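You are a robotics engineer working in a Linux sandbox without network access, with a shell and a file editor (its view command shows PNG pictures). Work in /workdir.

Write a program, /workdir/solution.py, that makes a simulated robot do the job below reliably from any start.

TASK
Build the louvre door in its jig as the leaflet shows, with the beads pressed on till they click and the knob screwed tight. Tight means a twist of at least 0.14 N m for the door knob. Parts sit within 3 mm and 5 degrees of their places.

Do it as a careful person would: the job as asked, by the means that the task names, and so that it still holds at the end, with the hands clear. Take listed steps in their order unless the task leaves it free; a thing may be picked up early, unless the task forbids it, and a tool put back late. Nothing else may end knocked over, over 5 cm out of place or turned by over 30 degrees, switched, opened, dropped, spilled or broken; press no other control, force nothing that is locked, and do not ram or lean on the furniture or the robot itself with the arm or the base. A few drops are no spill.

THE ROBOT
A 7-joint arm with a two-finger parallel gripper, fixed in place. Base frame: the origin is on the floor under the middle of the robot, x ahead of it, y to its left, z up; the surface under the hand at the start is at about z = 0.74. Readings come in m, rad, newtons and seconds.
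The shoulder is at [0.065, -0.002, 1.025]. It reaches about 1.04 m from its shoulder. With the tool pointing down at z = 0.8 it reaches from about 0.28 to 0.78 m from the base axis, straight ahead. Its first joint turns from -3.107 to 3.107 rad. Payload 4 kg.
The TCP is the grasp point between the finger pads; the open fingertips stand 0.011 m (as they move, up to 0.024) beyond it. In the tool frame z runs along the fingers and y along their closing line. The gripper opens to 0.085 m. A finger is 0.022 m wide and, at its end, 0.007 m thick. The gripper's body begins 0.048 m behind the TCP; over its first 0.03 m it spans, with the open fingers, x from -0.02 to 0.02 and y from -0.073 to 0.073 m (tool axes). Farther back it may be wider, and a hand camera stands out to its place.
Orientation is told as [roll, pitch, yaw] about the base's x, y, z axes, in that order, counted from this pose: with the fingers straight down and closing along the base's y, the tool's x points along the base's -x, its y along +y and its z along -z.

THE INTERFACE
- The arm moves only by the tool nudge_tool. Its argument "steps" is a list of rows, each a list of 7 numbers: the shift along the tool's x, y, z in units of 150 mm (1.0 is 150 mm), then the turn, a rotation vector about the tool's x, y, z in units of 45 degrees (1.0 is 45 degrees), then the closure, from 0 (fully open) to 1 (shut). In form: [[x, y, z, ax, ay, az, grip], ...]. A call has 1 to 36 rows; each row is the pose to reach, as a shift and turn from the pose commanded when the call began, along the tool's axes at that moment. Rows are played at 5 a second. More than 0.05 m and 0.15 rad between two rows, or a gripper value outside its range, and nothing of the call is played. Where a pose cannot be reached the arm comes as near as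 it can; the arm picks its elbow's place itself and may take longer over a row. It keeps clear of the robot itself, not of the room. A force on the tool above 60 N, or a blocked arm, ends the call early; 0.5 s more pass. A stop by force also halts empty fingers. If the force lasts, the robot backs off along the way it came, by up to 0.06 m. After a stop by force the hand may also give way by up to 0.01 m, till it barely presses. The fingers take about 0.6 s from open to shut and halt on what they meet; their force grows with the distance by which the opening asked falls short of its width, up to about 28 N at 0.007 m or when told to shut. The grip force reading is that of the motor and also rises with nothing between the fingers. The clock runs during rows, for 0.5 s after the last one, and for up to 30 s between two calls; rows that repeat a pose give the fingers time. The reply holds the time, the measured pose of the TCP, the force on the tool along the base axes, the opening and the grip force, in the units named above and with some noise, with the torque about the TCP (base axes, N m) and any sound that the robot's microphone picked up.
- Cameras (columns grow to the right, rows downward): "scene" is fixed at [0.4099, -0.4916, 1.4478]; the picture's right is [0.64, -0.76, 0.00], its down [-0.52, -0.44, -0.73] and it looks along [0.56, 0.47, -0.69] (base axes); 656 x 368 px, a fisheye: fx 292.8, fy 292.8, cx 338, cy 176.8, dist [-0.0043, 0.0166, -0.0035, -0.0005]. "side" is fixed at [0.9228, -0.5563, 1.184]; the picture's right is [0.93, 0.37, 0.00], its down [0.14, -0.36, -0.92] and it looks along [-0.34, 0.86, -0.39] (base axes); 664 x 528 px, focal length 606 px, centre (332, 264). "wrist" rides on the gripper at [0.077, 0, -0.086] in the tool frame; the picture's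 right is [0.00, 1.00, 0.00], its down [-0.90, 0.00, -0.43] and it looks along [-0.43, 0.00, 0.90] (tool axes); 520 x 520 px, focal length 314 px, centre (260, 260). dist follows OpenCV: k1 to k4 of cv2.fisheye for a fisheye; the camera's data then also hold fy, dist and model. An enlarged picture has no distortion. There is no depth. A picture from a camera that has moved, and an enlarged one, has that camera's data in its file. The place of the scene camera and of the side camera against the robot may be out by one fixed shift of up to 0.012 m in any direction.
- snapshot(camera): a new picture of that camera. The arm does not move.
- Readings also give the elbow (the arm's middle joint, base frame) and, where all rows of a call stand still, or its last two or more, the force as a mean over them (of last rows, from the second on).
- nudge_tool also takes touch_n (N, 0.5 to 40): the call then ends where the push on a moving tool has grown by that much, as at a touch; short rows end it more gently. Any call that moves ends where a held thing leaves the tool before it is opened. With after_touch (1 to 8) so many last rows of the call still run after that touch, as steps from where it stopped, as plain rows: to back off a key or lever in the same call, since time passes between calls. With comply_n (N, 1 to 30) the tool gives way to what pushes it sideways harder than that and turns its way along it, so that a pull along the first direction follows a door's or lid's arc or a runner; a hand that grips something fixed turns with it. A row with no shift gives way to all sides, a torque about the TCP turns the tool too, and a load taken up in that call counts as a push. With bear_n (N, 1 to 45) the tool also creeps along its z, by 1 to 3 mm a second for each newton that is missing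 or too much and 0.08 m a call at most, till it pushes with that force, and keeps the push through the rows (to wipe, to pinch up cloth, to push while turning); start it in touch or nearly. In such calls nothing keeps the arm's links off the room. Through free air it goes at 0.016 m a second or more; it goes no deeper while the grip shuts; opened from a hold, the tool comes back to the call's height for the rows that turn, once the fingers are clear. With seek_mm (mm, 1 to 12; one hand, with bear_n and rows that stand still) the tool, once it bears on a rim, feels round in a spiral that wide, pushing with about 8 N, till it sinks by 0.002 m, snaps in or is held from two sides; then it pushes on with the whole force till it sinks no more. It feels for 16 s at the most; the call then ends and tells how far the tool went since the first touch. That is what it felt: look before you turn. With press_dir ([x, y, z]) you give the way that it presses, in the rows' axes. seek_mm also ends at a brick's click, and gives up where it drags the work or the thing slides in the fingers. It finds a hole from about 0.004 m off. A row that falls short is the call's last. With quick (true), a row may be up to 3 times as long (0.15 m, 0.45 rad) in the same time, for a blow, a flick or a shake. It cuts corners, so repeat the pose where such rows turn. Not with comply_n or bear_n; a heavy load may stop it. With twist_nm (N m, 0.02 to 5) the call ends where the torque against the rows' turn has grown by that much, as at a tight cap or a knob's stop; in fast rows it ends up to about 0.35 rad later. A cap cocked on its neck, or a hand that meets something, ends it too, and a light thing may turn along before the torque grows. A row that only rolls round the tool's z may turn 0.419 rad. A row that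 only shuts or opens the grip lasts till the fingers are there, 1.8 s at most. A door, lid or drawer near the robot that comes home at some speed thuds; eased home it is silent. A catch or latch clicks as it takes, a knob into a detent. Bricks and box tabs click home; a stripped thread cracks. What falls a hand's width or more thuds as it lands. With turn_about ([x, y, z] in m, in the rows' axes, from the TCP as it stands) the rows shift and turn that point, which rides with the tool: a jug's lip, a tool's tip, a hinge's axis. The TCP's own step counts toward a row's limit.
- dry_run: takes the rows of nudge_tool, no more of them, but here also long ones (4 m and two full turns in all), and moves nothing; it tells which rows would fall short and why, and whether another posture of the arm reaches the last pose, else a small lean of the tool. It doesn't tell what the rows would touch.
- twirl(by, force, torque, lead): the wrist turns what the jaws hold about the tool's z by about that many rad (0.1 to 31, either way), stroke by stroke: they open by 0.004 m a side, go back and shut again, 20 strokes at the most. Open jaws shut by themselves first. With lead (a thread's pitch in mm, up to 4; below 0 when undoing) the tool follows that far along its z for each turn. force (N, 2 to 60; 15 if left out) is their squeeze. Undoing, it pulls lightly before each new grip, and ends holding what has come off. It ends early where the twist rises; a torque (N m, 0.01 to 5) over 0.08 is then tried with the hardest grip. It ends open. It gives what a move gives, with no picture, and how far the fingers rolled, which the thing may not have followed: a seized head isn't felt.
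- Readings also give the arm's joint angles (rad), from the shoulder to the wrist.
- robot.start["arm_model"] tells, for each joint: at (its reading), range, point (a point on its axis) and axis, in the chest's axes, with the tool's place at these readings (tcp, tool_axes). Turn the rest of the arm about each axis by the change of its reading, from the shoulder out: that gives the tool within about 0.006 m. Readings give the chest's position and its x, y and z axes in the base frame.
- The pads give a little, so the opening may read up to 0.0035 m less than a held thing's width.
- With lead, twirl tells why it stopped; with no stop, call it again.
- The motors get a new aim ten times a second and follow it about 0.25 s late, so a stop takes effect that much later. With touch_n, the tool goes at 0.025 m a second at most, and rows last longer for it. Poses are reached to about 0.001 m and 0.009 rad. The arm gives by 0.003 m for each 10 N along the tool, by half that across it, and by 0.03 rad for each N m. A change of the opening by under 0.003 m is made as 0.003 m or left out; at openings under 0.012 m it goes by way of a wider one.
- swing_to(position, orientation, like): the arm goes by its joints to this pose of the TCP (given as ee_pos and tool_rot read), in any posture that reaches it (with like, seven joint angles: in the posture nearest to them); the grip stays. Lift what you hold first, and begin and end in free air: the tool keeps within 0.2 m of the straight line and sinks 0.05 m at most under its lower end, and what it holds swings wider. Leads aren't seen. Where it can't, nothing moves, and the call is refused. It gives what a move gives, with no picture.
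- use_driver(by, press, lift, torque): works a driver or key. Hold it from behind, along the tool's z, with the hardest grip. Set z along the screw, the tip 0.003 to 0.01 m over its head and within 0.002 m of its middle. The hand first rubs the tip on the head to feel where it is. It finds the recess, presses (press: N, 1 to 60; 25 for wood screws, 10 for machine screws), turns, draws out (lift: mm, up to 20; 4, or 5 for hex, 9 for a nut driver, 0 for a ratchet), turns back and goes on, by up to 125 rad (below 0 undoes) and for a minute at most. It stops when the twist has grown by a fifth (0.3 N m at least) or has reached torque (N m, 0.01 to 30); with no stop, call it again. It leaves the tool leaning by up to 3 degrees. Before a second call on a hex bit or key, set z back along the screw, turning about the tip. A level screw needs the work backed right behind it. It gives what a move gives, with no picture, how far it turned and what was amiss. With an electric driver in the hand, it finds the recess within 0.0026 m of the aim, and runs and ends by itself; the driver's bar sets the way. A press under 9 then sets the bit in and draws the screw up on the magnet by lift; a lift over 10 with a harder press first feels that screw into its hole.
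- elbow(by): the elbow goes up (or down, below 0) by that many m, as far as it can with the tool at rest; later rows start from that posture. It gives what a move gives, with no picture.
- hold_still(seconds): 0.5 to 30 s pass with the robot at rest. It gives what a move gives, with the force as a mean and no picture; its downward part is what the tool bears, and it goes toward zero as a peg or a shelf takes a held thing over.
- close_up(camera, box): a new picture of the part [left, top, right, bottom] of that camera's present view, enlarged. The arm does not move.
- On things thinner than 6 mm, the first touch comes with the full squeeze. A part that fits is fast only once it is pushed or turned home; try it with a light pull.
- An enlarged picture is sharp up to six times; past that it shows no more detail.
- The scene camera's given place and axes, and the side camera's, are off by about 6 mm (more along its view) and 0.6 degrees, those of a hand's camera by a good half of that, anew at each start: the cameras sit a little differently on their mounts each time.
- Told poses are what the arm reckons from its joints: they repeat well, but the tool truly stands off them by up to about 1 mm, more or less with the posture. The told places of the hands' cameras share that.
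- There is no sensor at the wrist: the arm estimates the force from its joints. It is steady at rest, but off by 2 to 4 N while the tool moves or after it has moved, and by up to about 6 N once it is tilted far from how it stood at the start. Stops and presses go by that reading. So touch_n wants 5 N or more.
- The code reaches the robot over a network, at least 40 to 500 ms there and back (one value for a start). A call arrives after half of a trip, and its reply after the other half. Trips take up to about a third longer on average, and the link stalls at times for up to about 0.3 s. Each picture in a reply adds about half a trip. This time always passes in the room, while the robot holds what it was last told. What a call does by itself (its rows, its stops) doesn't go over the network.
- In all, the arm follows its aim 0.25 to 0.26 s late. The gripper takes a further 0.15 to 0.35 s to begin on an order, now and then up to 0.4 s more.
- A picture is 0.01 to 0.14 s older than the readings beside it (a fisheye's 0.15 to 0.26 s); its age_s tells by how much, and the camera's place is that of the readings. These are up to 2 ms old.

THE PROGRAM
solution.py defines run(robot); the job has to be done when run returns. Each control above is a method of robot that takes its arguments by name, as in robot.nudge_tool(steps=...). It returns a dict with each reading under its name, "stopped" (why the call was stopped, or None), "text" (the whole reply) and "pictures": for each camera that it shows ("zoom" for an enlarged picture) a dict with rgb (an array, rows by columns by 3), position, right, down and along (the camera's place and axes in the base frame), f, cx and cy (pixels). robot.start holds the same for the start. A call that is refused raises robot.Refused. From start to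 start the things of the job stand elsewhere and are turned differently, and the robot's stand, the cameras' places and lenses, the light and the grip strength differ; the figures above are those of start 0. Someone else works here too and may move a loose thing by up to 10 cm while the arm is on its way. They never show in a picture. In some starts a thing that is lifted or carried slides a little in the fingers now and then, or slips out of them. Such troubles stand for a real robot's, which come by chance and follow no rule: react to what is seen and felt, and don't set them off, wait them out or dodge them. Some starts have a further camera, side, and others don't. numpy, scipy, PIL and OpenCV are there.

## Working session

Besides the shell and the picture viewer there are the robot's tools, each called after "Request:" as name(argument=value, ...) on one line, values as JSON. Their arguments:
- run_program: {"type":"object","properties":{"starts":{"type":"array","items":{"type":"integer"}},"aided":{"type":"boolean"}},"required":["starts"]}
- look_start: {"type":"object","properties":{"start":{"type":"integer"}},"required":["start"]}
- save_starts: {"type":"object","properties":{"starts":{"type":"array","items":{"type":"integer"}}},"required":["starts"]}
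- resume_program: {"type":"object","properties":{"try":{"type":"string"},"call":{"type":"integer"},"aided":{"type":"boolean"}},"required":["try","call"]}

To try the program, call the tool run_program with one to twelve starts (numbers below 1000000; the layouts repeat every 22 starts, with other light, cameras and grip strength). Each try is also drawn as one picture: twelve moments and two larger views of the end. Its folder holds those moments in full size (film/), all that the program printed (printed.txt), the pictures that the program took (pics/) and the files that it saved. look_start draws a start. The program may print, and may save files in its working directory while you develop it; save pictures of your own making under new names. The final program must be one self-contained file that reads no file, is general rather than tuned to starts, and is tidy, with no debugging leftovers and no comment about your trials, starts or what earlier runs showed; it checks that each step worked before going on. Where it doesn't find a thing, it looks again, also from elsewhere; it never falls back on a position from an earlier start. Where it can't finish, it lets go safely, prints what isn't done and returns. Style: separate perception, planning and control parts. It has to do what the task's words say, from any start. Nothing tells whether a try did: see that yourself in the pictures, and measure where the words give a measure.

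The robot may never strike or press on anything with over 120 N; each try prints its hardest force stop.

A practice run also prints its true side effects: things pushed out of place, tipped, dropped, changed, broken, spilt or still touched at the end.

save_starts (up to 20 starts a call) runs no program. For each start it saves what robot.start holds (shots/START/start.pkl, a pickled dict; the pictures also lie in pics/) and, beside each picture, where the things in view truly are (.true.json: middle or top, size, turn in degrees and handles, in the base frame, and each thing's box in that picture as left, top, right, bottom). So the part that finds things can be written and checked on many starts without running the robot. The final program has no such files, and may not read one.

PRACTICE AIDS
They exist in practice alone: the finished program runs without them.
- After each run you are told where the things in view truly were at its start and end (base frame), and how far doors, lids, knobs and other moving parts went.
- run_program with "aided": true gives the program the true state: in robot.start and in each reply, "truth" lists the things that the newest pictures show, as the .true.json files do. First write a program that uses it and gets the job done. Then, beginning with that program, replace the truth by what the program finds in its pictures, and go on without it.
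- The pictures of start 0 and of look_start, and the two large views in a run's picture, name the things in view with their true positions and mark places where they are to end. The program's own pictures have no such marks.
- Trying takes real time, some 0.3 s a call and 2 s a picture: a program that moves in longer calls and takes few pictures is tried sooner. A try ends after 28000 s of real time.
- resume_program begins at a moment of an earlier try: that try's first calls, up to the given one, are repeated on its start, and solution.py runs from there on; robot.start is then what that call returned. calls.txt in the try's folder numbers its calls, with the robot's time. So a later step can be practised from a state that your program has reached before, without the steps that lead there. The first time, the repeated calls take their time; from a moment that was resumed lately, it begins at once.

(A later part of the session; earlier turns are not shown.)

```bash
cd /workdir && cat dev/src/26_stray.py dev/src/30_planning.py
```

```text
# ---- finding a part that may lie anyhow ----------------------------------------------

DIRECTIONS = 12                         # into how many classes the directions of edges are sorted


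def render(view, things):
    """For each pixel: how deep the table or these things lie along the view, and a colour for the face seen there."""
    rays = view.rays(np.dstack(np.indices(view.hidden.shape)[::-1]))
    depth = (view.pose[2, 3] - TABLE_Z) / np.maximum(-rays @ view.pose[2, :3], 0.1)
    faces, palette = np.zeros(rays.shape, np.float32), np.random.default_rng(0)
    for thing in things:
        camera = inv(thing.pose) @ view.pose
        for piece, planes in zip(thing.shape.pieces, thing.shape.planes):
            mask = np.zeros(depth.shape, np.uint8)
            View.paint(mask, view.project(apply(thing.pose, piece)))
            where = np.nonzero(mask)
            slopes = rays[where] @ (planes[:, :3] @ camera[:3, :3]).T
            entries = np.where(slopes < 0, (planes @ camera[:, 3]) / np.maximum(-slopes, 1e-9), 0)
            nearer = entries.max(1) < depth[where] - 0.2
            where = where[0][nearer], where[1][nearer]
            depth[where] = entries.max(1)[nearer]
            faces[where] = (palette.uniform(0, 255, 3) + 90 * planes[:, :3])[entries.argmax(1)[nearer]]
    return np.float32(depth * (view.hidden == 0)), faces


def direction_class(vectors):
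    return np.round(np.arctan2(vectors[..., 1], vectors[..., 0]) / np.pi * DIRECTIONS).astype(int) % DIRECTIONS


def thin_edges(image):
    """For each pixel: the strength of the edge through it, or 0, and that edge's direction."""
    smooth = cv2.GaussianBlur(image, (0, 0), 1)
    slopes = np.stack([cv2.Sobel(smooth, -1, 1, 0), cv2.Sobel(smooth, -1, 0, 1)], axis=-1)
    slope = np.take_along_axis(slopes, norm(slopes).argmax(2)[..., None, None], 2)[:, :, 0]
    ridges = cv2.Canny(*(np.int16(16 * slope[..., k]) for k in range(2)), 50, 50, L2gradient=True) > 0
    return ridges * norm(norm(slopes)) / (80 + abs(smooth).mean(2) / 2), slope[..., ::-1] * (1, -1)


def edge_distances(edges, classes):
    """For each class of direction and each pixel, the distance (quarter pixels) to such an edge."""
    alike = [edges & ((classes - k + 1) % DIRECTIONS < 3) for k in range(DIRECTIONS)]
    return np.array([4 * np.minimum(cv2.distanceTransform(np.uint8(~mask), cv2.DIST_L2, 3), 63) for mask in alike], np.uint8)


def attitudes(angles):
    return Rotation.from_euler('ZYX', angles, degrees=True)


class Sketch:
    """A part taken as a plain bar along x with an oblong or round section; the knob as a ball.

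    A placing of it is six numbers: its middle's position, its yaw, its pitch and its roll.
    """

    def __init__(self, shape):
        corners = np.vstack(shape.solids)
        self.round, self.ball = shape in (PEG, KNOB), shape is KNOB
        self.frame = shift(z=20 if self.ball else corners[:, 2].max() / 2) @ turn(y=-90 * self.round)
        self.size = np.full(3, 15.0) if self.ball else apply(inv(self.frame), corners).max(0)
        # Rows of the outline: how far a point lies along the axis, over the end and aside; then the same for its tangent.
        half = [(0, x, y, 0, -y, x) for x, y in ring(1, 20)[:10]] if self.ball else (
            [(x, 0, 1, 1, 0, 0) for x in np.linspace(-0.95, 0.95, 8)] + [(1, 0.7, y, 0, 0, 1) for y in (-0.5, 0, 0.5)])
        self.rim = np.vstack([half, np.negative(half)])
        self.inside = self.rim[::2, :3] * (0.9, 0.6, 0.6)

    def spans(self, centres, axes, eye):
        """For each placing, how its outline reaches along the axis, over an end and aside when seen from the eye."""
        def farthest(directions):
            local = np.einsum('nij,ni->nj', axes, directions) * (self.ball, 1, 1)
            local = local / (norm(local)[:, None] + 1e-9) if self.round else np.sign(local)
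            return np.einsum('nij,nj->ni', axes, local * self.size)

        across = np.cross(axes[..., 0], centres - eye)
        return np.stack([self.size[0] * axes[..., 0], farthest(np.cross(centres - eye, across)), farthest(across)], axis=1)


class Clues:
    """The edges within some area that the known things do not account for in a picture, and where it has a part's colour."""

    def __init__(self, view, shape, known, within):
        self.view = view
        view.depth, faces = render(view, known)
        expected, directions = thin_edges(faces)
        accounted = edge_distances(expected > 0.2, direction_class(directions))
        self.strength, self.directions = thin_edges(view.rgb.astype(np.float32))
        classes = direction_class(self.directions)
        spots = apply(view.pose, view.rays(np.dstack(np.indices(classes.shape)[::-1])) * view.depth[..., None])
        in_area = within(spots) & (view.covered([thing for thing in known if thing.shape is LEAFLET]) == 0)
        self.strength *= in_area & (np.take_along_axis(accounted, classes[None], 0)[0] > 8)
        self.distances = [edge_distances(self.strength > least, classes) for least in (0.3, 0.8)]
        shares = dict(zip(MATERIALS, np.moveaxis(view.materials, 2, 0)))
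        self.colour = np.maximum(shares['pine'], 0.6 * shares['dark wood'])
        if shape in (PEG, BEAD, KNOB):
            self.colour = cv2.dilate(shares['brass'], np.ones((9, 9))) if shape is KNOB else shares['dark wood']

    def guesses(self, sketch, count, random):
        """Placings that would each account for a bit of edge."""
        weights = np.minimum(self.strength, 1.5).astype(float) * cv2.dilate(self.colour, np.ones((5, 5))) + 1e-9
        rows, columns = np.unravel_index(random.choice(weights.size, count, p=weights.ravel() / weights.sum()), weights.shape)
        rays = self.view.rays(np.c_[columns, rows])
        points = apply(self.view.pose, rays * (self.view.depth[rows, columns] - random.uniform(0, 45, count))[:, None])
        across = np.cross(rays, np.c_[self.directions[rows, columns], np.zeros(count)]) @ self.view.pose[:3, :3].T
        angles = np.c_[heading(across.T) + 90 + random.normal(0, 2, count),
                       random.normal(0, 1, count) * random.choice((0, 6, 2000 / sketch.size[0]), count, p=(0.4, 0.4, 0.2)),
                       random.choice((0, 90), count) + random.normal(0, 30, count) * random.integers(2, size=count)]
        sides = np.c_[random.uniform(-1, 1, count), random.choice((-1, 1), (count, 2))] * sketch.size
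        return np.c_[points + attitudes(angles).apply(sides), angles]

    def scores(self, sketch, centres, axes, tolerance):
        """For each placing: the share of its outline in view, and the share that is borne out."""
        view, count = self.view, len(sketch.rim)
        spans = sketch.spans(centres, axes, view.pose[:3, 3]) @ view.pose[:3, :3]
        points = apply(inv(view.pose), centres)[:, None] + np.vstack([sketch.rim[:, :3], sketch.inside]) @ spans
        pixels = view.pixels(points)
        columns, rows = np.moveaxis(np.clip(pixels.round(), 0, len(view.depth) - 1).astype(int), 2, 0)
        seen = points[..., 2] < view.depth[rows, columns] + 2 + tolerance
        classes = direction_class(view.pixels(points[:, :count] + 0.1 * sketch.rim[:, 3:] @ spans) - pixels[:, :count])
        spread = 4 + 4 * tolerance * view.scale(centres)[:, None]
        edges = sum(ramp(distances[classes, rows[:, :count], columns[:, :count]], spread, 0) for distances in self.distances) / 2
        colour = (self.colour[rows, columns] * seen)[:, count:].sum(1) / (seen[:, count:].sum(1) + 0.1)
        return seen[:, :count].mean(1), (edges * seen[:, :count]).mean(1) * (0.2 + 0.8 * colour)


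def spread_out(placings, cell, most):
    """The placings without those that come after the first few in their cell of space."""
    counts, kept = collections.Counter(), []
    for key in map(tuple, (placings[:, :3] / cell).round().tolist()):
        counts[key] += 1
        kept.append(counts[key] <= most)
    return placings[kept]


ROLLS = [turn(x=roll) for roll in range(0, 360, 30)]
LOOKALIKES = {**dict.fromkeys(STILES, [roll @ turn(z=yaw) for roll in ROLLS for yaw in (0, 180)]),
              RAIL: ROLLS, BEAD: ROLLS, SLAT: ROLLS[:6], PEG: ROLLS[:1],
              KNOB: [turn(), turn(z=180), *(roll @ turn(z=90) for roll in ROLLS)]}
PROPPED = [roll @ turn(z=tilt) for roll in ROLLS for tilt in (45, 135)]     # a knob that leans on something


class Hunt:
    """The search for a part in some pictures, among the known things.

    `seats` are poses in slots and holes, into which it may have slid; `within` tells which points are worth a look.
    """

    def __init__(self, views, shape, known, seats, within):
        self.views, self.shape, self.known, self.seats, self.sketch = views, shape, known, seats, Sketch(shape)
        self.clues = [Clues(view, shape, known, within) for view in views]
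        self.random = np.random.default_rng(0)

    def scores(self, centres, axes, tolerance):
        seen, borne_out = np.sum([clue.scores(self.sketch, centres, axes, tolerance) for clue in self.clues], axis=0)
        return borne_out / (seen + 1.5)

    def score(self, pose):
        pose = pose @ self.sketch.frame
        return self.scores(pose[None, :3, 3], pose[None, :3, :3], 1)[0]

    def likeliest(self):
        """Rough poses at a few places, the best first, found by varying the better of many guesses again and again."""
        placings = np.vstack([clue.guesses(self.sketch, 5000, self.random) for clue in self.clues])
        for tolerance, each in ((6, 80), (5, 60), (4, 40), (3, 30), (2.5, 20), (2, 12), (1.5, 8), (1.2, 6), (1, 4), (1, 1)):
            placings = placings[np.argsort(-self.scores(placings[:, :3], attitudes(placings[:, 3:]).as_matrix(), tolerance))]
            best = spread_out(spread_out(placings, 1.5 * tolerance, 1), 50, each)[:5 * each]
            placings = np.vstack([best, self.varied(best[np.arange(8000) % len(best)], tolerance)])
        if self.sketch.ball:
            best[:, 3:] = 0, -90, 0
        poses = [frame(placing[:3], attitudes(placing[3:]).as_matrix()) @ inv(self.sketch.frame) for placing in best]
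        return sorted(poses + self.seats, key=self.score, reverse=True)

    def varied(self, placings, tolerance):
        steps = self.random.normal(0, tolerance, placings.shape) * self.random.integers(2, size=placings.shape)
        swing = np.degrees(1 / self.sketch.size[0])
        return placings + np.c_[attitudes(placings[:, 3:] * (1, 1, 0)).apply(steps[:, :3] * (2, 0.5, 1)),
                                steps[:, 3:] * (0.7 * swing, 1.5 * swing, 5)]

    def fits(self, pose):
        """Exact poses near a rough one, for each way of lying that has much the same outline."""
        middle, swing = self.sketch.frame, 3 if self.sketch.ball else np.degrees(2.5 / self.sketch.size[0])
        whole = Shape(self.shape.name, self.shape.pieces, self.shape.spots, self.shape.notches)
        freedom = (2, 2, 2, 0.01 if self.sketch.round else 6, swing, swing)
        propped = self.sketch.ball and clearance(apply(pose, [middle[:3, 3]]), self.known, floor=0) < 19
        return [Fit(self.views, whole, pose @ middle @ other @ inv(middle), freedom, 5 if self.sketch.ball else 3.5, pivot=middle)
                for other in LOOKALIKES[self.shape] + (PROPPED if propped else [])]

    def find(self):
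        """The best (merit, pose)."""
        surface, best = self.shape.surface(), (0, None)
        for pose in self.likeliest()[:4]:
            if self.score(pose) < best[0] - 1.05:
                break
            for fit in self.fits(pose):
                seated = any(Thing(self.shape, fit.pose).aligned_with(seat, 20, 20) for seat in self.seats)
                room = clearance(apply(fit.pose, surface), self.known)
                doubt = 0 if seated else ramp(room, -1.5, -12) + ramp(room, 2.5, 25)
                evidence = min(4 * self.score(fit.pose), 0.6) if self.sketch.ball else self.score(fit.pose)
                merit = evidence + fit.support() + 0.3 * fit.support(NOTCH, SPOT) - 0.4 * doubt
                if merit > best[0]:
                    best = merit, self.tidied(fit.pose, room)
        return best

    def tidied(self, pose, room):
        """A round part is so turned that its y is level; a knob that all but stands is taken to stand."""
        if self.sketch.ball and pose[2, 2] > 0.97 and abs(room) < 5:
            return shift(*apply(pose, self.shape.middle)[:2], pose[2, 3] - room - 9 * norm(pose[2, :2]))
        return pose @ turn(z=heading(pose[2]) if self.sketch.round else 0)
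# ======================================================================================
# Planning
# ======================================================================================

SHOULDER = np.array([60.0, 0.0, 1025.0])
UPPER_ARM, FOREARM, HAND = 420.8, 314.3, 309.5
DOWNWARD = turn(x=180)                  # the tool pointing down, its camera towards +x


def polar(pose):
    """A pose as azimuth, radius and height about the shoulder, the tool's lean (two numbers) and its twist."""
    away = pose[:3, 3] - SHOULDER
    axes = turn(z=-heading(away)) @ frame(axes=pose[:3, :3])
    hinge = np.cross((0, 0, -1), axes[:3, 2])
    lean = hinge / max(norm(hinge), 1e-9) * np.degrees(np.arctan2(norm(hinge), -axes[2, 2]))
    return np.array([heading(away), norm(away[:2]), pose[2, 3], *lean[:2], heading((turn(*-lean) @ axes)[:2, 0])])


def from_polar(values):
    azimuth, radius, height, lean_x, lean_y, twist = values
    return (shift(*SHOULDER[:2]) @ turn(z=azimuth) @ shift(radius, 0, height)
            @ turn(lean_x, lean_y) @ turn(z=twist) @ DOWNWARD)


def reachable(pose, slack=6.0):
    """Whether the arm gets there with its elbow up, its wrist bent down and no joint at its end."""
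    wrist = pose[:3, 3] - HAND * pose[:3, 2] - SHOULDER
    distance = norm(wrist)
    if not 270 < distance < UPPER_ARM + FOREARM - slack or norm(wrist[:2]) < 215:
        return False
    bend = np.arccos((FOREARM ** 2 + distance ** 2 - UPPER_ARM ** 2) / (2 * FOREARM * distance))
    forearm = turn(z=heading(wrist)) @ turn(y=np.degrees(bend - np.arcsin(wrist[2] / distance)))
    ahead, _, upward = pose[:3, 2] @ forearm[:3, :3]
    return ahead > np.cos(np.radians(114 - slack / 3)) and upward < -sin(slack) and abs(polar(pose)[5]) < 150


def steps_between(start, end, length, angle):
    step = difference(start, end)
    return max(norm(step[:3]) / length, norm(step[3:]) / angle)


def straight(start, end, length, angle=5.0):
    """Poses along the straight way, without its start."""
    count = max(1, int(np.ceil(steps_between(start, end, length, angle))))
    return [start @ offset(difference(start, end) * k / count) for k in range(1, count + 1)]


def sweep(stations, length=42.0, angle=6.5):
    """Poses along the way through these polar stations, starting and ending gently."""
    fine = [a + (b - a) * t for a, b in zip(stations, stations[1:]) for t in np.arange(10) / 10] + [stations[-1]]
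    poses = [from_polar(values) for values in fine]
    way = np.cumsum([0] + [steps_between(a, b, length, angle) + 1e-6 for a, b in zip(poses, poses[1:])])
    count = int(np.ceil(way[-1])) + 2
    pace = np.minimum(np.minimum(np.arange(1, count + 1), np.arange(count, 0, -1)) / 3 + 1 / 6, 1)
    marks = np.cumsum(pace) / pace.sum() * way[-1]
    return [from_polar([np.interp(mark, way, column) for column in np.array(fine).T]) for mark in marks]


class World:
    """What is known to stand on the table."""

    def __init__(self):
        self.things = []
        self.fitted = {}                # those that are in the door, by their places
        self.table = None               # the corners of its top
        self.clutter = None             # a search tree of the places on it where something unknown stands

    def all(self, *shapes):
        return [thing for thing in self.things if thing.shape in shapes]

    def loose(self, *shapes):
        return [thing for thing in self.all(*shapes) if thing not in self.fitted.values()]

    def add(self, shape, pose):
        self.things.append(Thing(shape, pose))
        return self.things[-1]

    def others(self, thing):
        return [other for other in self.things if other is not thing]

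    def seats(self, thing):
        """The poses in slots and holes that are free for this part."""
        poses = [holder.pose @ place for shape, part, places in SEATS if part is thing.shape
                 for holder in self.all(shape) for place in places]
        return [pose for pose in poses
                if not any(other.aligned_with(pose, 15, 20) for other in self.others(thing) if other.shape is thing.shape)]

    def bare(self, points):
        """How far these points keep from the table's edge and from the clutter, seen from above."""
        margin = inside(self.table, points).min()
        return min(margin, self.clutter.query(points[:, :2])[0].min()) if margin > 0 else margin

    def clearance(self, points, ignore=(), floor=TABLE_Z):
        return clearance(points, [thing for thing in self.things if thing not in ignore], floor)

    def route(self, start, twist, goal, body, laden):
        """The lowest clear way for these points of the tool frame; `twist` is the last joint's angle.

        A laden hand keeps away from the table's edge if it can.
        """
        first, last = polar(start), polar(goal)
        first[5] = twist + wrap(first[5] - twist)
        room = [self.clearance(apply(pose, body)) for pose in (start, goal)]
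        if room[1] < 1:
            raise Setback('the place to go to is taken')
        ways = [[first, last]]
        for lean, rise, radius in itertools.product((1, 0.5, 0), (0, 25, 60, 120, 200, 300), (1000, 620, 520, 420, 330)):
            top = max(first[2], last[2]) + rise
            turning = [np.r_[end[0], min(end[1], radius), top, lean * end[3:5], end[5]] for end in (first, last)]
            ways.append([first, *turning, last])
        for detours in np.random.default_rng(0).uniform(-1, 1, (200, 2, 6)) * (12, 160, 80, 0, 0, 20) + (0, -90, 80, 0, 0, 0):
            ways.append([first, *([first, last] + detours), last])
        inset = min(120, *inside(self.table, np.array([start[:3, 3], goal[:3, 3]]))) - 10 if laden else None
        for (margin, wary), stations in itertools.product(((14, laden), (6, laden), (2, False)), ways):
            needed, poses = min(margin, min(room) - 1.5), sweep(stations, 20, 4)
            if wary and inside(self.table, np.array(poses)[:, :3, 3]).min() < inset:
                continue
            if all((abs(first[5]) > 145 or reachable(pose, 1)) and self.clearance(apply(pose, body)) >= needed for pose in poses):
                return sweep(stations)
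        raise Setback('no clear way')

    def viewpoint(self, target, distance, yaw, gap, lean=0.0, slant=10.0, tilt=0.0):
        """A clear tool pose from which the camera sees the target, `slant` degrees off the tool's axis."""
        azimuth = heading(target - SHOULDER)
        for more, farther, aside in itertools.product((0, 8, 16, 24, 32, 42, 52), (0, 50), (0, 180, 90, -90)):
            axes = turn(z=azimuth) @ turn(y=-lean - more) @ turn(z=yaw + aside - azimuth) @ turn(y=tilt) @ DOWNWARD
            ray = (distance + farther) * np.array([-np.sin(np.radians(slant)), 0, np.cos(np.radians(slant))])
            pose = shift(*target) @ axes @ shift(*-(ray + CAMERA_MOUNT[:3, 3]))
            if reachable(pose, 12) and self.clearance(apply(pose, hand_points(gap))) > 18:
                return pose
        raise Setback('no place to look from')
```

```bash
cd /workdir && cat dev/src/32_grips.py dev/src/40_control.py
```

```text
# ---- grips ---------------------------------------------------------------------------

class Hold:
    """How a kind of part is taken. The best values come first in each list."""

    def __init__(self, places, lows, plays, lift, yaws=(0, 180), pitches=(0, 10, 20), sink=0):
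        self.places = places            # along the part
        self.lows = lows                # height of the fingertips over its underside
        self.plays = plays              # by how much the fingers open wider than the part
        self.sink = sink                # how much deeper they then go, unless they touch down
        self.lift, self.yaws, self.pitches = lift, yaws, pitches

    def grips(self, stance, rough):
        """(cost, arguments of Grip), the cheapest first. Rough grips only serve to move a part to a better spot."""
        def either(*sizes):
            return sorted({sign * size for size in sizes for sign in (1, -1)})

        leans, best = itertools.product(either(*self.pitches), [0], [0]), self.pitches[0]
        if rough:
            leans = itertools.product(either(*range(0, 71, 10)), either(0, 8, 16, 24), either(0, 12, 24))
        options = itertools.product(self.places, self.lows, self.plays, self.yaws, leans)
        lean = wrap(heading(stance.attitude[1:3, 1]), 90) / 2
        return sorted((abs(place) / 30 + self.lows.index(low) + 0.5 * self.plays.index(play) + abs(abs(pitch) - best) / 12
                       + abs(roll - lean) / 5 + abs(skew) / 8, (place, low, play, yaw, pitch, roll, skew))
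                      for place, low, play, yaw, (pitch, roll, skew) in options
                      if low + stance.width * sin(abs(roll)) < 0.8 * stance.height)


ALL_ROUND = tuple(range(0, 360, 45))
HOLDS = {**dict.fromkeys(STILES, Hold((0, -20, 20, -40, 40, -65, 65), (14, 6, 23), (20, 12, 5, 30), 45)),
         RAIL: Hold((0, -25, 25, -50, 50, -70, 70), (14, 6, 23), (20, 10, 5, 32), 45),
         PEG: Hold((0,), (30,), (14, 8), 35, ALL_ROUND),
         SLAT: Hold((0, -15, 15, -30, 30), (21,), (9, 7, 4), 40),
         BEAD: Hold((-28, 28, -50, 50, -75, 75, -100, 100), (1.5, 3), (16, 9, 28, 5), 30),
         KNOB: Hold((0,), (10,), (20, 10, 5), 30, ALL_ROUND, [0])}
# The same for a part that lies on its side or upside down.
FALLEN_HOLDS = {**dict.fromkeys((*STILES, RAIL), Hold((0, -25, 25, -50, 50), (16, 23, 30), (14, 8, 4), 45)),
                PEG: Hold((0, 5, -5, 12, -12), (0.7, 1.8), (14, 8, 4), 35, pitches=[40], sink=3),
                SLAT: Hold((0, -20, 20, -40, 40, -58, 58), (0.7, 1.8), (14, 8, 4), 40, sink=4),
                BEAD: Hold((-28, 28, -50, 50, -80, 80, -100, 100), (16, 1.5), (16, 9), 30),
                KNOB: Hold((0,), (3, 7), (20, 10, 5), 30, pitches=[40])}
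BACK_OFF = 50.0                         # how far from a grip the hand stops for a last look
LEAST_ROOM = 0.6                        # between the fingers and anything else
LEAD = 45.0                             # from how far a part is brought to its goal, at the most


class Stance:
    """A part taken as standing on one of its sides, with a frame under its middle: z upward, y across the fingers."""

    def __init__(self, shape, pose, turning, shaky=False):
        self.shape, self.pose, self.shaky = shape, pose, shaky
        corners = apply(inv(turning), np.vstack(shape.pieces if shaky else shape.solids))
        low, high = corners.min(0), corners.max(0)
        self.attitude = shift(*-(low + high)[:2] / 2, -low[2]) @ inv(turning)       # the part's pose in that frame
        self.width, self.height = (high - low)[1:]
        self.upright = self.attitude[2, 2] > 0.4
        self.hold = (HOLDS if self.upright else FALLEN_HOLDS)[shape]
        self.tipping = shape in (*STILES, RAIL, BEAD) and not self.upright          # it has to be rolled over an edge


def stances(thing):
    """The ways to regard a part for a grip, the most level one first. A bead that rests on its pins is shaky."""
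    shape, pose = thing.shape, thing.pose
    if shape is BEAD and pose[2, 2] > 0.5 and (pose[2, 2] < 0.97 or pose[2, 3] < TABLE_Z + 9.5):
        return [Stance(shape, pose, turn(x=-heading(pose[2, [2, 1]])), shaky=True)]
    poses, turnings = [pose], [turn(x=angle) for angle in (0, 90, 180, 270)]
    if shape in (PEG, KNOB):
        turnings = [turn(), turn(y=90), turn(y=180) if shape is KNOB else turn(y=90) @ turn(z=90)]
    if shape in (PEG, SLAT):
        poses = [twin for twin in (pose, pose @ shift(z=shape.high[2]) @ turn(x=180)) if twin[2, 2] > -0.5]
    if shape is KNOB and pose[2, 2] < -0.9:
        poses = [pose @ turn(z=yaw) for yaw in ALL_ROUND[:4]]
    sides = sorted(itertools.product(poses, turnings), key=lambda side: -np.dot(*side)[2, 2].round(2))
    return [Stance(shape, *side) for side in sides if np.dot(*side)[2, 2] > 0.55]


class Grip:
    """A way to take a part: the tool's pose in the part's frame, and the opening to come in with."""

    def __init__(self, stance, place, low, play, yaw, pitch, roll, skew):
        self.stance, self.opening = stance, stance.width + play
        self.play = 4 if stance.tipping else play       # for letting go
        axes = turn(x=roll) @ turn(z=yaw + skew) @ turn(y=pitch) @ DOWNWARD
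        middle = low + stance.width / 2 * abs(axes[2, 1]) + 11 * abs(axes[2, 0])
        tool = shift(place, 0, middle) @ axes @ shift(z=-fingertip(stance.width))
        self.pose = inv(stance.attitude) @ tool
        self.grasp = inv(tool) @ shift(place) @ turn(z=skew) @ shift(-place) @ stance.attitude      # the part in the shut hand
        self.lift = apply(inv(tool), (0, 0, stance.hold.lift)) - inv(tool)[:3, 3]                   # in the tool frame

    def room(self, world, thing):
        """How clear of everything the hand keeps on its way into this grip; 0 where it cannot get there."""
        tool, hand, room = self.stance.pose @ self.pose, hand_points(self.opening), 50.0
        for points in (hand_points(self.stance.width), *(hand - (0, 0, back) for back in (0, 12, 25, BACK_OFF))):
            room = min(room, world.clearance(apply(tool, points), [thing]))
            if room < LEAST_ROOM:
                return 0
        within_reach = reachable(tool) and reachable(tool @ shift(*self.lift), 2) and reachable(tool @ shift(z=-BACK_OFF))
        return within_reach * min(room, thing.shape.distance(apply(self.pose, hand)).min())

    def serves(self, world, thing, goal, rough):
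        """Whether the hand can bring the part to this pose."""
        there = goal @ inv(self.grasp)
        before = [shift(z=25) @ there, there @ shift(z=-BACK_OFF)] if rough else [goal @ shift(z=LEAD) @ inv(self.grasp)]
        hand = hand_points(self.stance.width + rough * self.play)
        return all(map(reachable, [there, *before])) and world.clearance(apply(there, hand), [thing]) >= 0


def cheapest(options):
    """These (cost, pose) pairs in order."""
    return sorted(options, key=lambda option: option[0])


def choose_grip(world, thing, goals=None):
    """The best (grip, goal) for a part; goals(stance) lists (cost, pose). Without goals, it is to go to a better spot."""
    rough, best = goals is None, (np.inf, None, None)
    for stance in [stance for stance in stances(thing) if rough or not stance.shaky]:
        options = cheapest(spots(world, thing, stance) if rough else goals(stance))
        for cost, arguments in stance.hold.grips(stance, rough):
            if not options or cost + options[0][0] + 2.5 * rough > best[0]:
                break
            grip = Grip(stance, *arguments)
            room = grip.room(world, thing)
            if room < LEAST_ROOM:
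                continue
            cost += 3 * ramp(room, 5, 1) + (polar(stance.pose @ grip.pose)[5] / 110) ** 2
            for extra, goal in options:
                total = cost + extra + (polar(goal @ inv(grip.grasp))[5] / 110) ** 2
                if total < best[0] and grip.serves(world, thing, goal, rough):
                    best = (total, grip, goal)
    return best[1:]


def spots(world, thing, stance):
    """(cost, pose) for setting a part down where it is easier to take, and as near to upright as the hand can turn it."""
    shape, attitudes = thing.shape, [stance.attitude]
    twists, yaws, count = ([0], ALL_ROUND, 5) if shape in (PEG, KNOB) else (range(-90, 91, 30), (0, 180), 20)
    if stance.tipping:
        attitudes.insert(0, turn(x=-np.copysign(48, stance.attitude[2, 1])) @ stance.attitude)
    if shape in (PEG, KNOB) and not stance.upright:
        attitudes.insert(0, turn(y=90 if stance.attitude[2, 2] < -0.5 else 0))
    if shape is BEAD:
        places = [(abs(y) / 24, rest.pose @ shift(0, y, 12.2)) for rest in world.all(REST) for y in (0, 24, -24)]
    else:
        places = [(abs(radius - 620) / 60 + abs(twist) / 45, shift(*SHOULDER[:2], TABLE_Z) @ turn(z=azimuth) @ shift(radius) @ turn(z=twist))
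                  for azimuth, radius, twist in grid(range(-80, 101, 6), range(460, 701, 60), twists)]
    options = []
    for rank, attitude in enumerate(attitudes):
        attitude = shift(z=-apply(attitude, np.vstack(shape.pieces))[:, 2].min()) @ attitude
        body, clear = apply(attitude, shape.skin()), []
        for cost, place in places:
            outline = apply(place, body)
            if shape is BEAD:
                room = 4 + world.clearance(outline, [thing, *world.all(REST)], floor=0)
            else:
                room = min(world.clearance(outline, [thing], floor=0), world.bare(outline))
            if room > 12:
                clear.append((cost + 5.5 * ramp(room, 45, 12) + 8 * rank, place))
        options += [(cost, place @ turn(z=yaw) @ attitude) for cost, place in cheapest(clear)[:count] for yaw in yaws]
    return options


def choose_drag(world, thing):
    """Poses of the shut hand, from and to, that drag a part which cannot be gripped to where the fingers get at it."""
    body, stance = apply(thing.pose, thing.shape.surface()), stances(thing)[0]
    base = shift(*thing.middle[:2], body[:, 2].min()) @ turn(z=heading(np.dot(stance.pose, inv(stance.attitude))[:3, 0]))
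    beside = np.outer((-1, 1), stance.width / 2 + np.array([3, 20])).ravel()
    fingers = [apply(base, grid((place - 11, place + 11), beside, (2, 12, 25, 40))) for place in stance.hold.places]
    allowed, shifts = min(world.clearance(body, [thing], floor=0), 0) - 2, []
    inset = np.clip(inside(world.table, thing.middle) - 10, 15, 45)
    for direction in np.arange(0, 360, 1.5):
        for distance in range(10, 200, 10):
            way = shift(*distance * np.dot(base, turn(z=direction))[:3, 0])
            if world.clearance(apply(way, body), [thing], floor=0) < allowed - distance / 60:     # walls guide it a little
                break
            if distance % 20 == 0 and inside(world.table, apply(way, thing.middle)) > inset:
                room = max(world.clearance(apply(way, points), [thing], floor=0) for points in fingers)
                shifts.append((distance / 20 - min(room, 30), way))
    hands = []
    for along, across, twist in grid((0, 20, -20, 45, -45, 62, -62), (0, 2, -2, 5, -5), (0, 90, 180, 270)):
        local = apply(inv(base @ shift(along, across)), body)
        under = local[(abs(local[:, :2]) < 7).all(1), 2]
        hands += [base @ shift(along, across, under.max()) @ turn(z=twist) @ DOWNWARD @ shift(z=-fingertip(0))] if len(under) else []
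    loose = [other for other in world.loose(*STILES, RAIL, BEAD, KNOB) if other is not thing]

    def clear(pose):
        points = apply(pose, hand_points(0))
        return reachable(pose) and world.clearance(points, [thing], floor=0) > 1.5 and clearance(points, loose, floor=0) > 6

    for (_, way), hand in itertools.product(cheapest(shifts), filter(clear, hands)):
        if all(map(clear, straight(hand, way @ hand, 8)[::-1])):
            return hand, way @ hand
    raise Setback(f'no way to take the {thing.shape.name}')
# ======================================================================================
# Control
# ======================================================================================

TOOL_AXES = np.diag([-1.0, 1.0, -1.0])   # where the orientation reads zero


class Arm:
    """Moves the tool to poses in the base frame, as the hand camera tells that frame."""

    def __init__(self, robot):
        self.robot, self.reply = robot, robot.start
        self.optics = Optics()
        self.bias = np.zeros(3)                 # what the camera's account adds to the tool's position
        self.accounts = []                      # for each picture, the tool's pose as read and as the camera tells it
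        self.aim = self.pose                    # the pose last commanded
        self.closure = 1 - min(self.gap / FULL_GAP, 1)
        self.held = None                        # the part in the hand, with its pose in the tool frame
        self.heard = ''                         # the sounds since this was last cleared

    @property
    def pose(self):
        axes = Rotation.from_euler('xyz', self.reply['tool_rot']).as_matrix() @ TOOL_AXES
        return frame(1000 * np.asarray(self.reply['ee_pos']) + self.bias, axes)

    @property
    def gap(self):
        return 1000 * self.reply['finger_gap']

    @property
    def force(self):
        return np.asarray(self.reply.get('mean force', self.reply['force']), float)

    @property
    def twist(self):
        return np.degrees(self.reply['joint angles'][6])

    @property
    def cramped(self):
        """Whether the joints have wound themselves far from their usual posture."""
        return (abs(np.array(self.reply['joint angles'])[::2]) > (2.6, 2.2, 1.9, 2.9)).any()

    def call(self, control, **arguments):
        try:
            reply = getattr(self.robot, control)(**arguments)
        except self.robot.Refused as refusal:
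            raise Setback(f'the robot has refused: {refusal}') from refusal
        self.heard += str(reply.get('heard', ''))
        if 'ee_pos' in reply:
            self.reply = reply
        if self.held and (self.gap < 2.5 or 'left the tool' in str(reply.get('stopped'))):
            lost, self.held, self.aim = self.held, None, self.pose
            raise Dropped(lost.shape.name, apply(self.pose, lost.position))
        return reply

    def rows(self, poses):
        return [[*map(float, difference(self.aim, pose) / (150, 150, 150, 45, 45, 45)), float(self.closure)]
                for pose in poses]

    def play(self, poses, rest=1, **options):
        """Goes through the poses; False where the robot has stopped before the last of them."""
        poses = list(poses) + [poses[-1]] * rest
        while poses:
            count = 1
            while count < min(36, len(poses)) and norm(difference(self.aim, poses[count])[3:]) < 130:
                count += 1
            self.call('nudge_tool', steps=self.rows(poses[:count]), **options)
            if self.reply['stopped'] or 'out of reach' in self.reply['text']:
                self.aim = self.stopping_place([self.aim] + poses[:count])
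                return False
            self.aim, poses = poses[count - 1], poses[count:]
        return True

    def stopping_place(self, poses):
        """The pose that stays commanded after a call through these poses has been cut short."""
        row = re.search(r'row (\d+)', self.reply['stopped'] or '')
        if not row or "row's line" not in self.reply['stopped']:
            return self.pose
        end = min(int(row[1]), len(poses) - 1)
        while end > 1 and steps_between(poses[end - 1], poses[end], 0.1, 0.1) < 1:
            end -= 1
        step, gone = difference(poses[end - 1], poses[end]), difference(poses[end - 1], self.pose)
        return poses[end - 1] @ offset(step * (gone[:3] @ step[:3]) / max(step[:3] @ step[:3], 0.01))

    def line(self, goal, step=20.0, rest=1, **options):
        return self.play(straight(self.aim, goal, step), rest, **options)

    def touch(self, *goals, force=7.0, step=3.0):
        """Goes slowly through these poses; True where it has met something on the way."""
        legs = zip((self.aim, *goals), goals)
        return not self.play([pose for a, b in legs for pose in straight(a, b, step, 1.5)], touch_n=force)

    def bear(self, force, towards=None, **options):
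        """Pushes straight down with this force, on the spot or on the way towards a pose; begins in touch."""
        poses = [self.aim] * 12 if towards is None else [self.aim] * 3 + straight(self.aim, towards, 4)
        self.play(poses, bear_n=force, press_dir=[float(-v) for v in self.aim[2, :3]], **options)
        self.aim = self.pose

    def twirl(self, angle):
        """Turns a thing on a thread of a millimetre's pitch, up to a twist safely over the 0.14 N m that count as tight."""
        reply = self.call('twirl', by=angle, force=25, torque=0.2, lead=float(np.sign(angle)))
        self.aim = self.pose
        return reply

    def unwind(self):
        """Brings the arm into its usual posture, high over the table."""
        azimuth = np.clip(polar(self.aim)[0], -70, 70)
        goal = from_polar([azimuth, 480, 1100, 0, 0, 0])
        if self.aim[2, 3] < TABLE_Z + 220:
            self.call('elbow', by=0.3)
            self.line(shift(z=70) @ self.aim)
            self.line(frame(goal[:3, 3], self.aim[:3, :3]))
        if self.aim[2, 3] < TABLE_Z + 120:
            raise Setback('the arm is stuck')
        angles = Rotation.from_matrix(goal[:3, :3] @ TOOL_AXES).as_euler('xyz')
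        self.call('swing_to', position=((goal[:3, 3] - self.bias) / 1000).tolist(), orientation=angles.tolist(),
                  like=[float(np.radians(azimuth)), 0.3, 0, 1.3, 0, 1.5, 0])
        self.aim = self.pose

    def travel(self, world, goal):
        """Goes to a pose by a clear way."""
        if self.cramped:
            self.unwind()
        body = hand_points(self.gap)
        if self.held:
            body = np.vstack([body, apply(self.held.pose, self.held.shape.skin())])
        if not self.play(world.route(self.aim, self.twist, goal, body, bool(self.held)), rest=2):
            raise Setback('the arm was stopped on its way')
        self.arrive(goal)

    def arrive(self, goal):
        """In free air, makes good what the tool's pose differs from the one thought to be commanded."""
        for _ in range(3):
            if steps_between(self.aim, self.pose, 1.1, 0.6) < 1:
                self.aim = self.aim @ offset(difference(self.aim, self.pose) / 4)
                return
            self.aim = self.pose
            if norm(self.force) > 15 or not self.line(goal, 5, rest=2):
                break
        if steps_between(self.aim, self.pose, 3, 1.5) > 1 or steps_between(self.aim, goal, 1, 1) > 1:
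            raise Setback('the arm has not got there')

    def withdraw(self, goal):
        """Goes straight out of a contact, to a pose in free air."""
        self.line(goal, 12, rest=2)
        self.arrive(goal)

    def set_gap(self, gap):
        self.closure = float(np.clip(1 - gap / FULL_GAP, 0, 1))
        self.play([self.aim], rest=3)

    def look(self):
        view = View(self.call('snapshot', camera='wrist')['pictures']['wrist'], self.gap, self.optics)
        self.accounts.append((shift(*-self.bias) @ self.pose, view.told @ inv(CAMERA_MOUNT)))
        bias, displacement = reconcile(self.accounts)
        self.aim, self.bias = shift(*bias - self.bias) @ self.aim, bias
        self.optics.mount = shift(*displacement) @ CAMERA_MOUNT
        return view

    def close_up(self, view, points, margin=12.0):
        """An enlarged picture of these points; `view` is a whole picture from the present pose."""
        points = np.atleast_2d(points)
        pixels, size = view.project(points), view.rgb.shape[0]
        half = np.clip(np.ptp(pixels, axis=0).max() / 2 + margin * view.scale(points).max(), size / 12, size / 2)
        middle = np.clip((pixels.min(0) + pixels.max(0)) / 2, half, size - half)
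        corner, side = np.floor(middle - half).astype(int), int(2 * half)
        reply = self.call('close_up', camera='wrist', box=[int(v) for v in (*corner, *(corner + side))])
        return View(reply['pictures']['zoom'], self.gap, self.optics)
```

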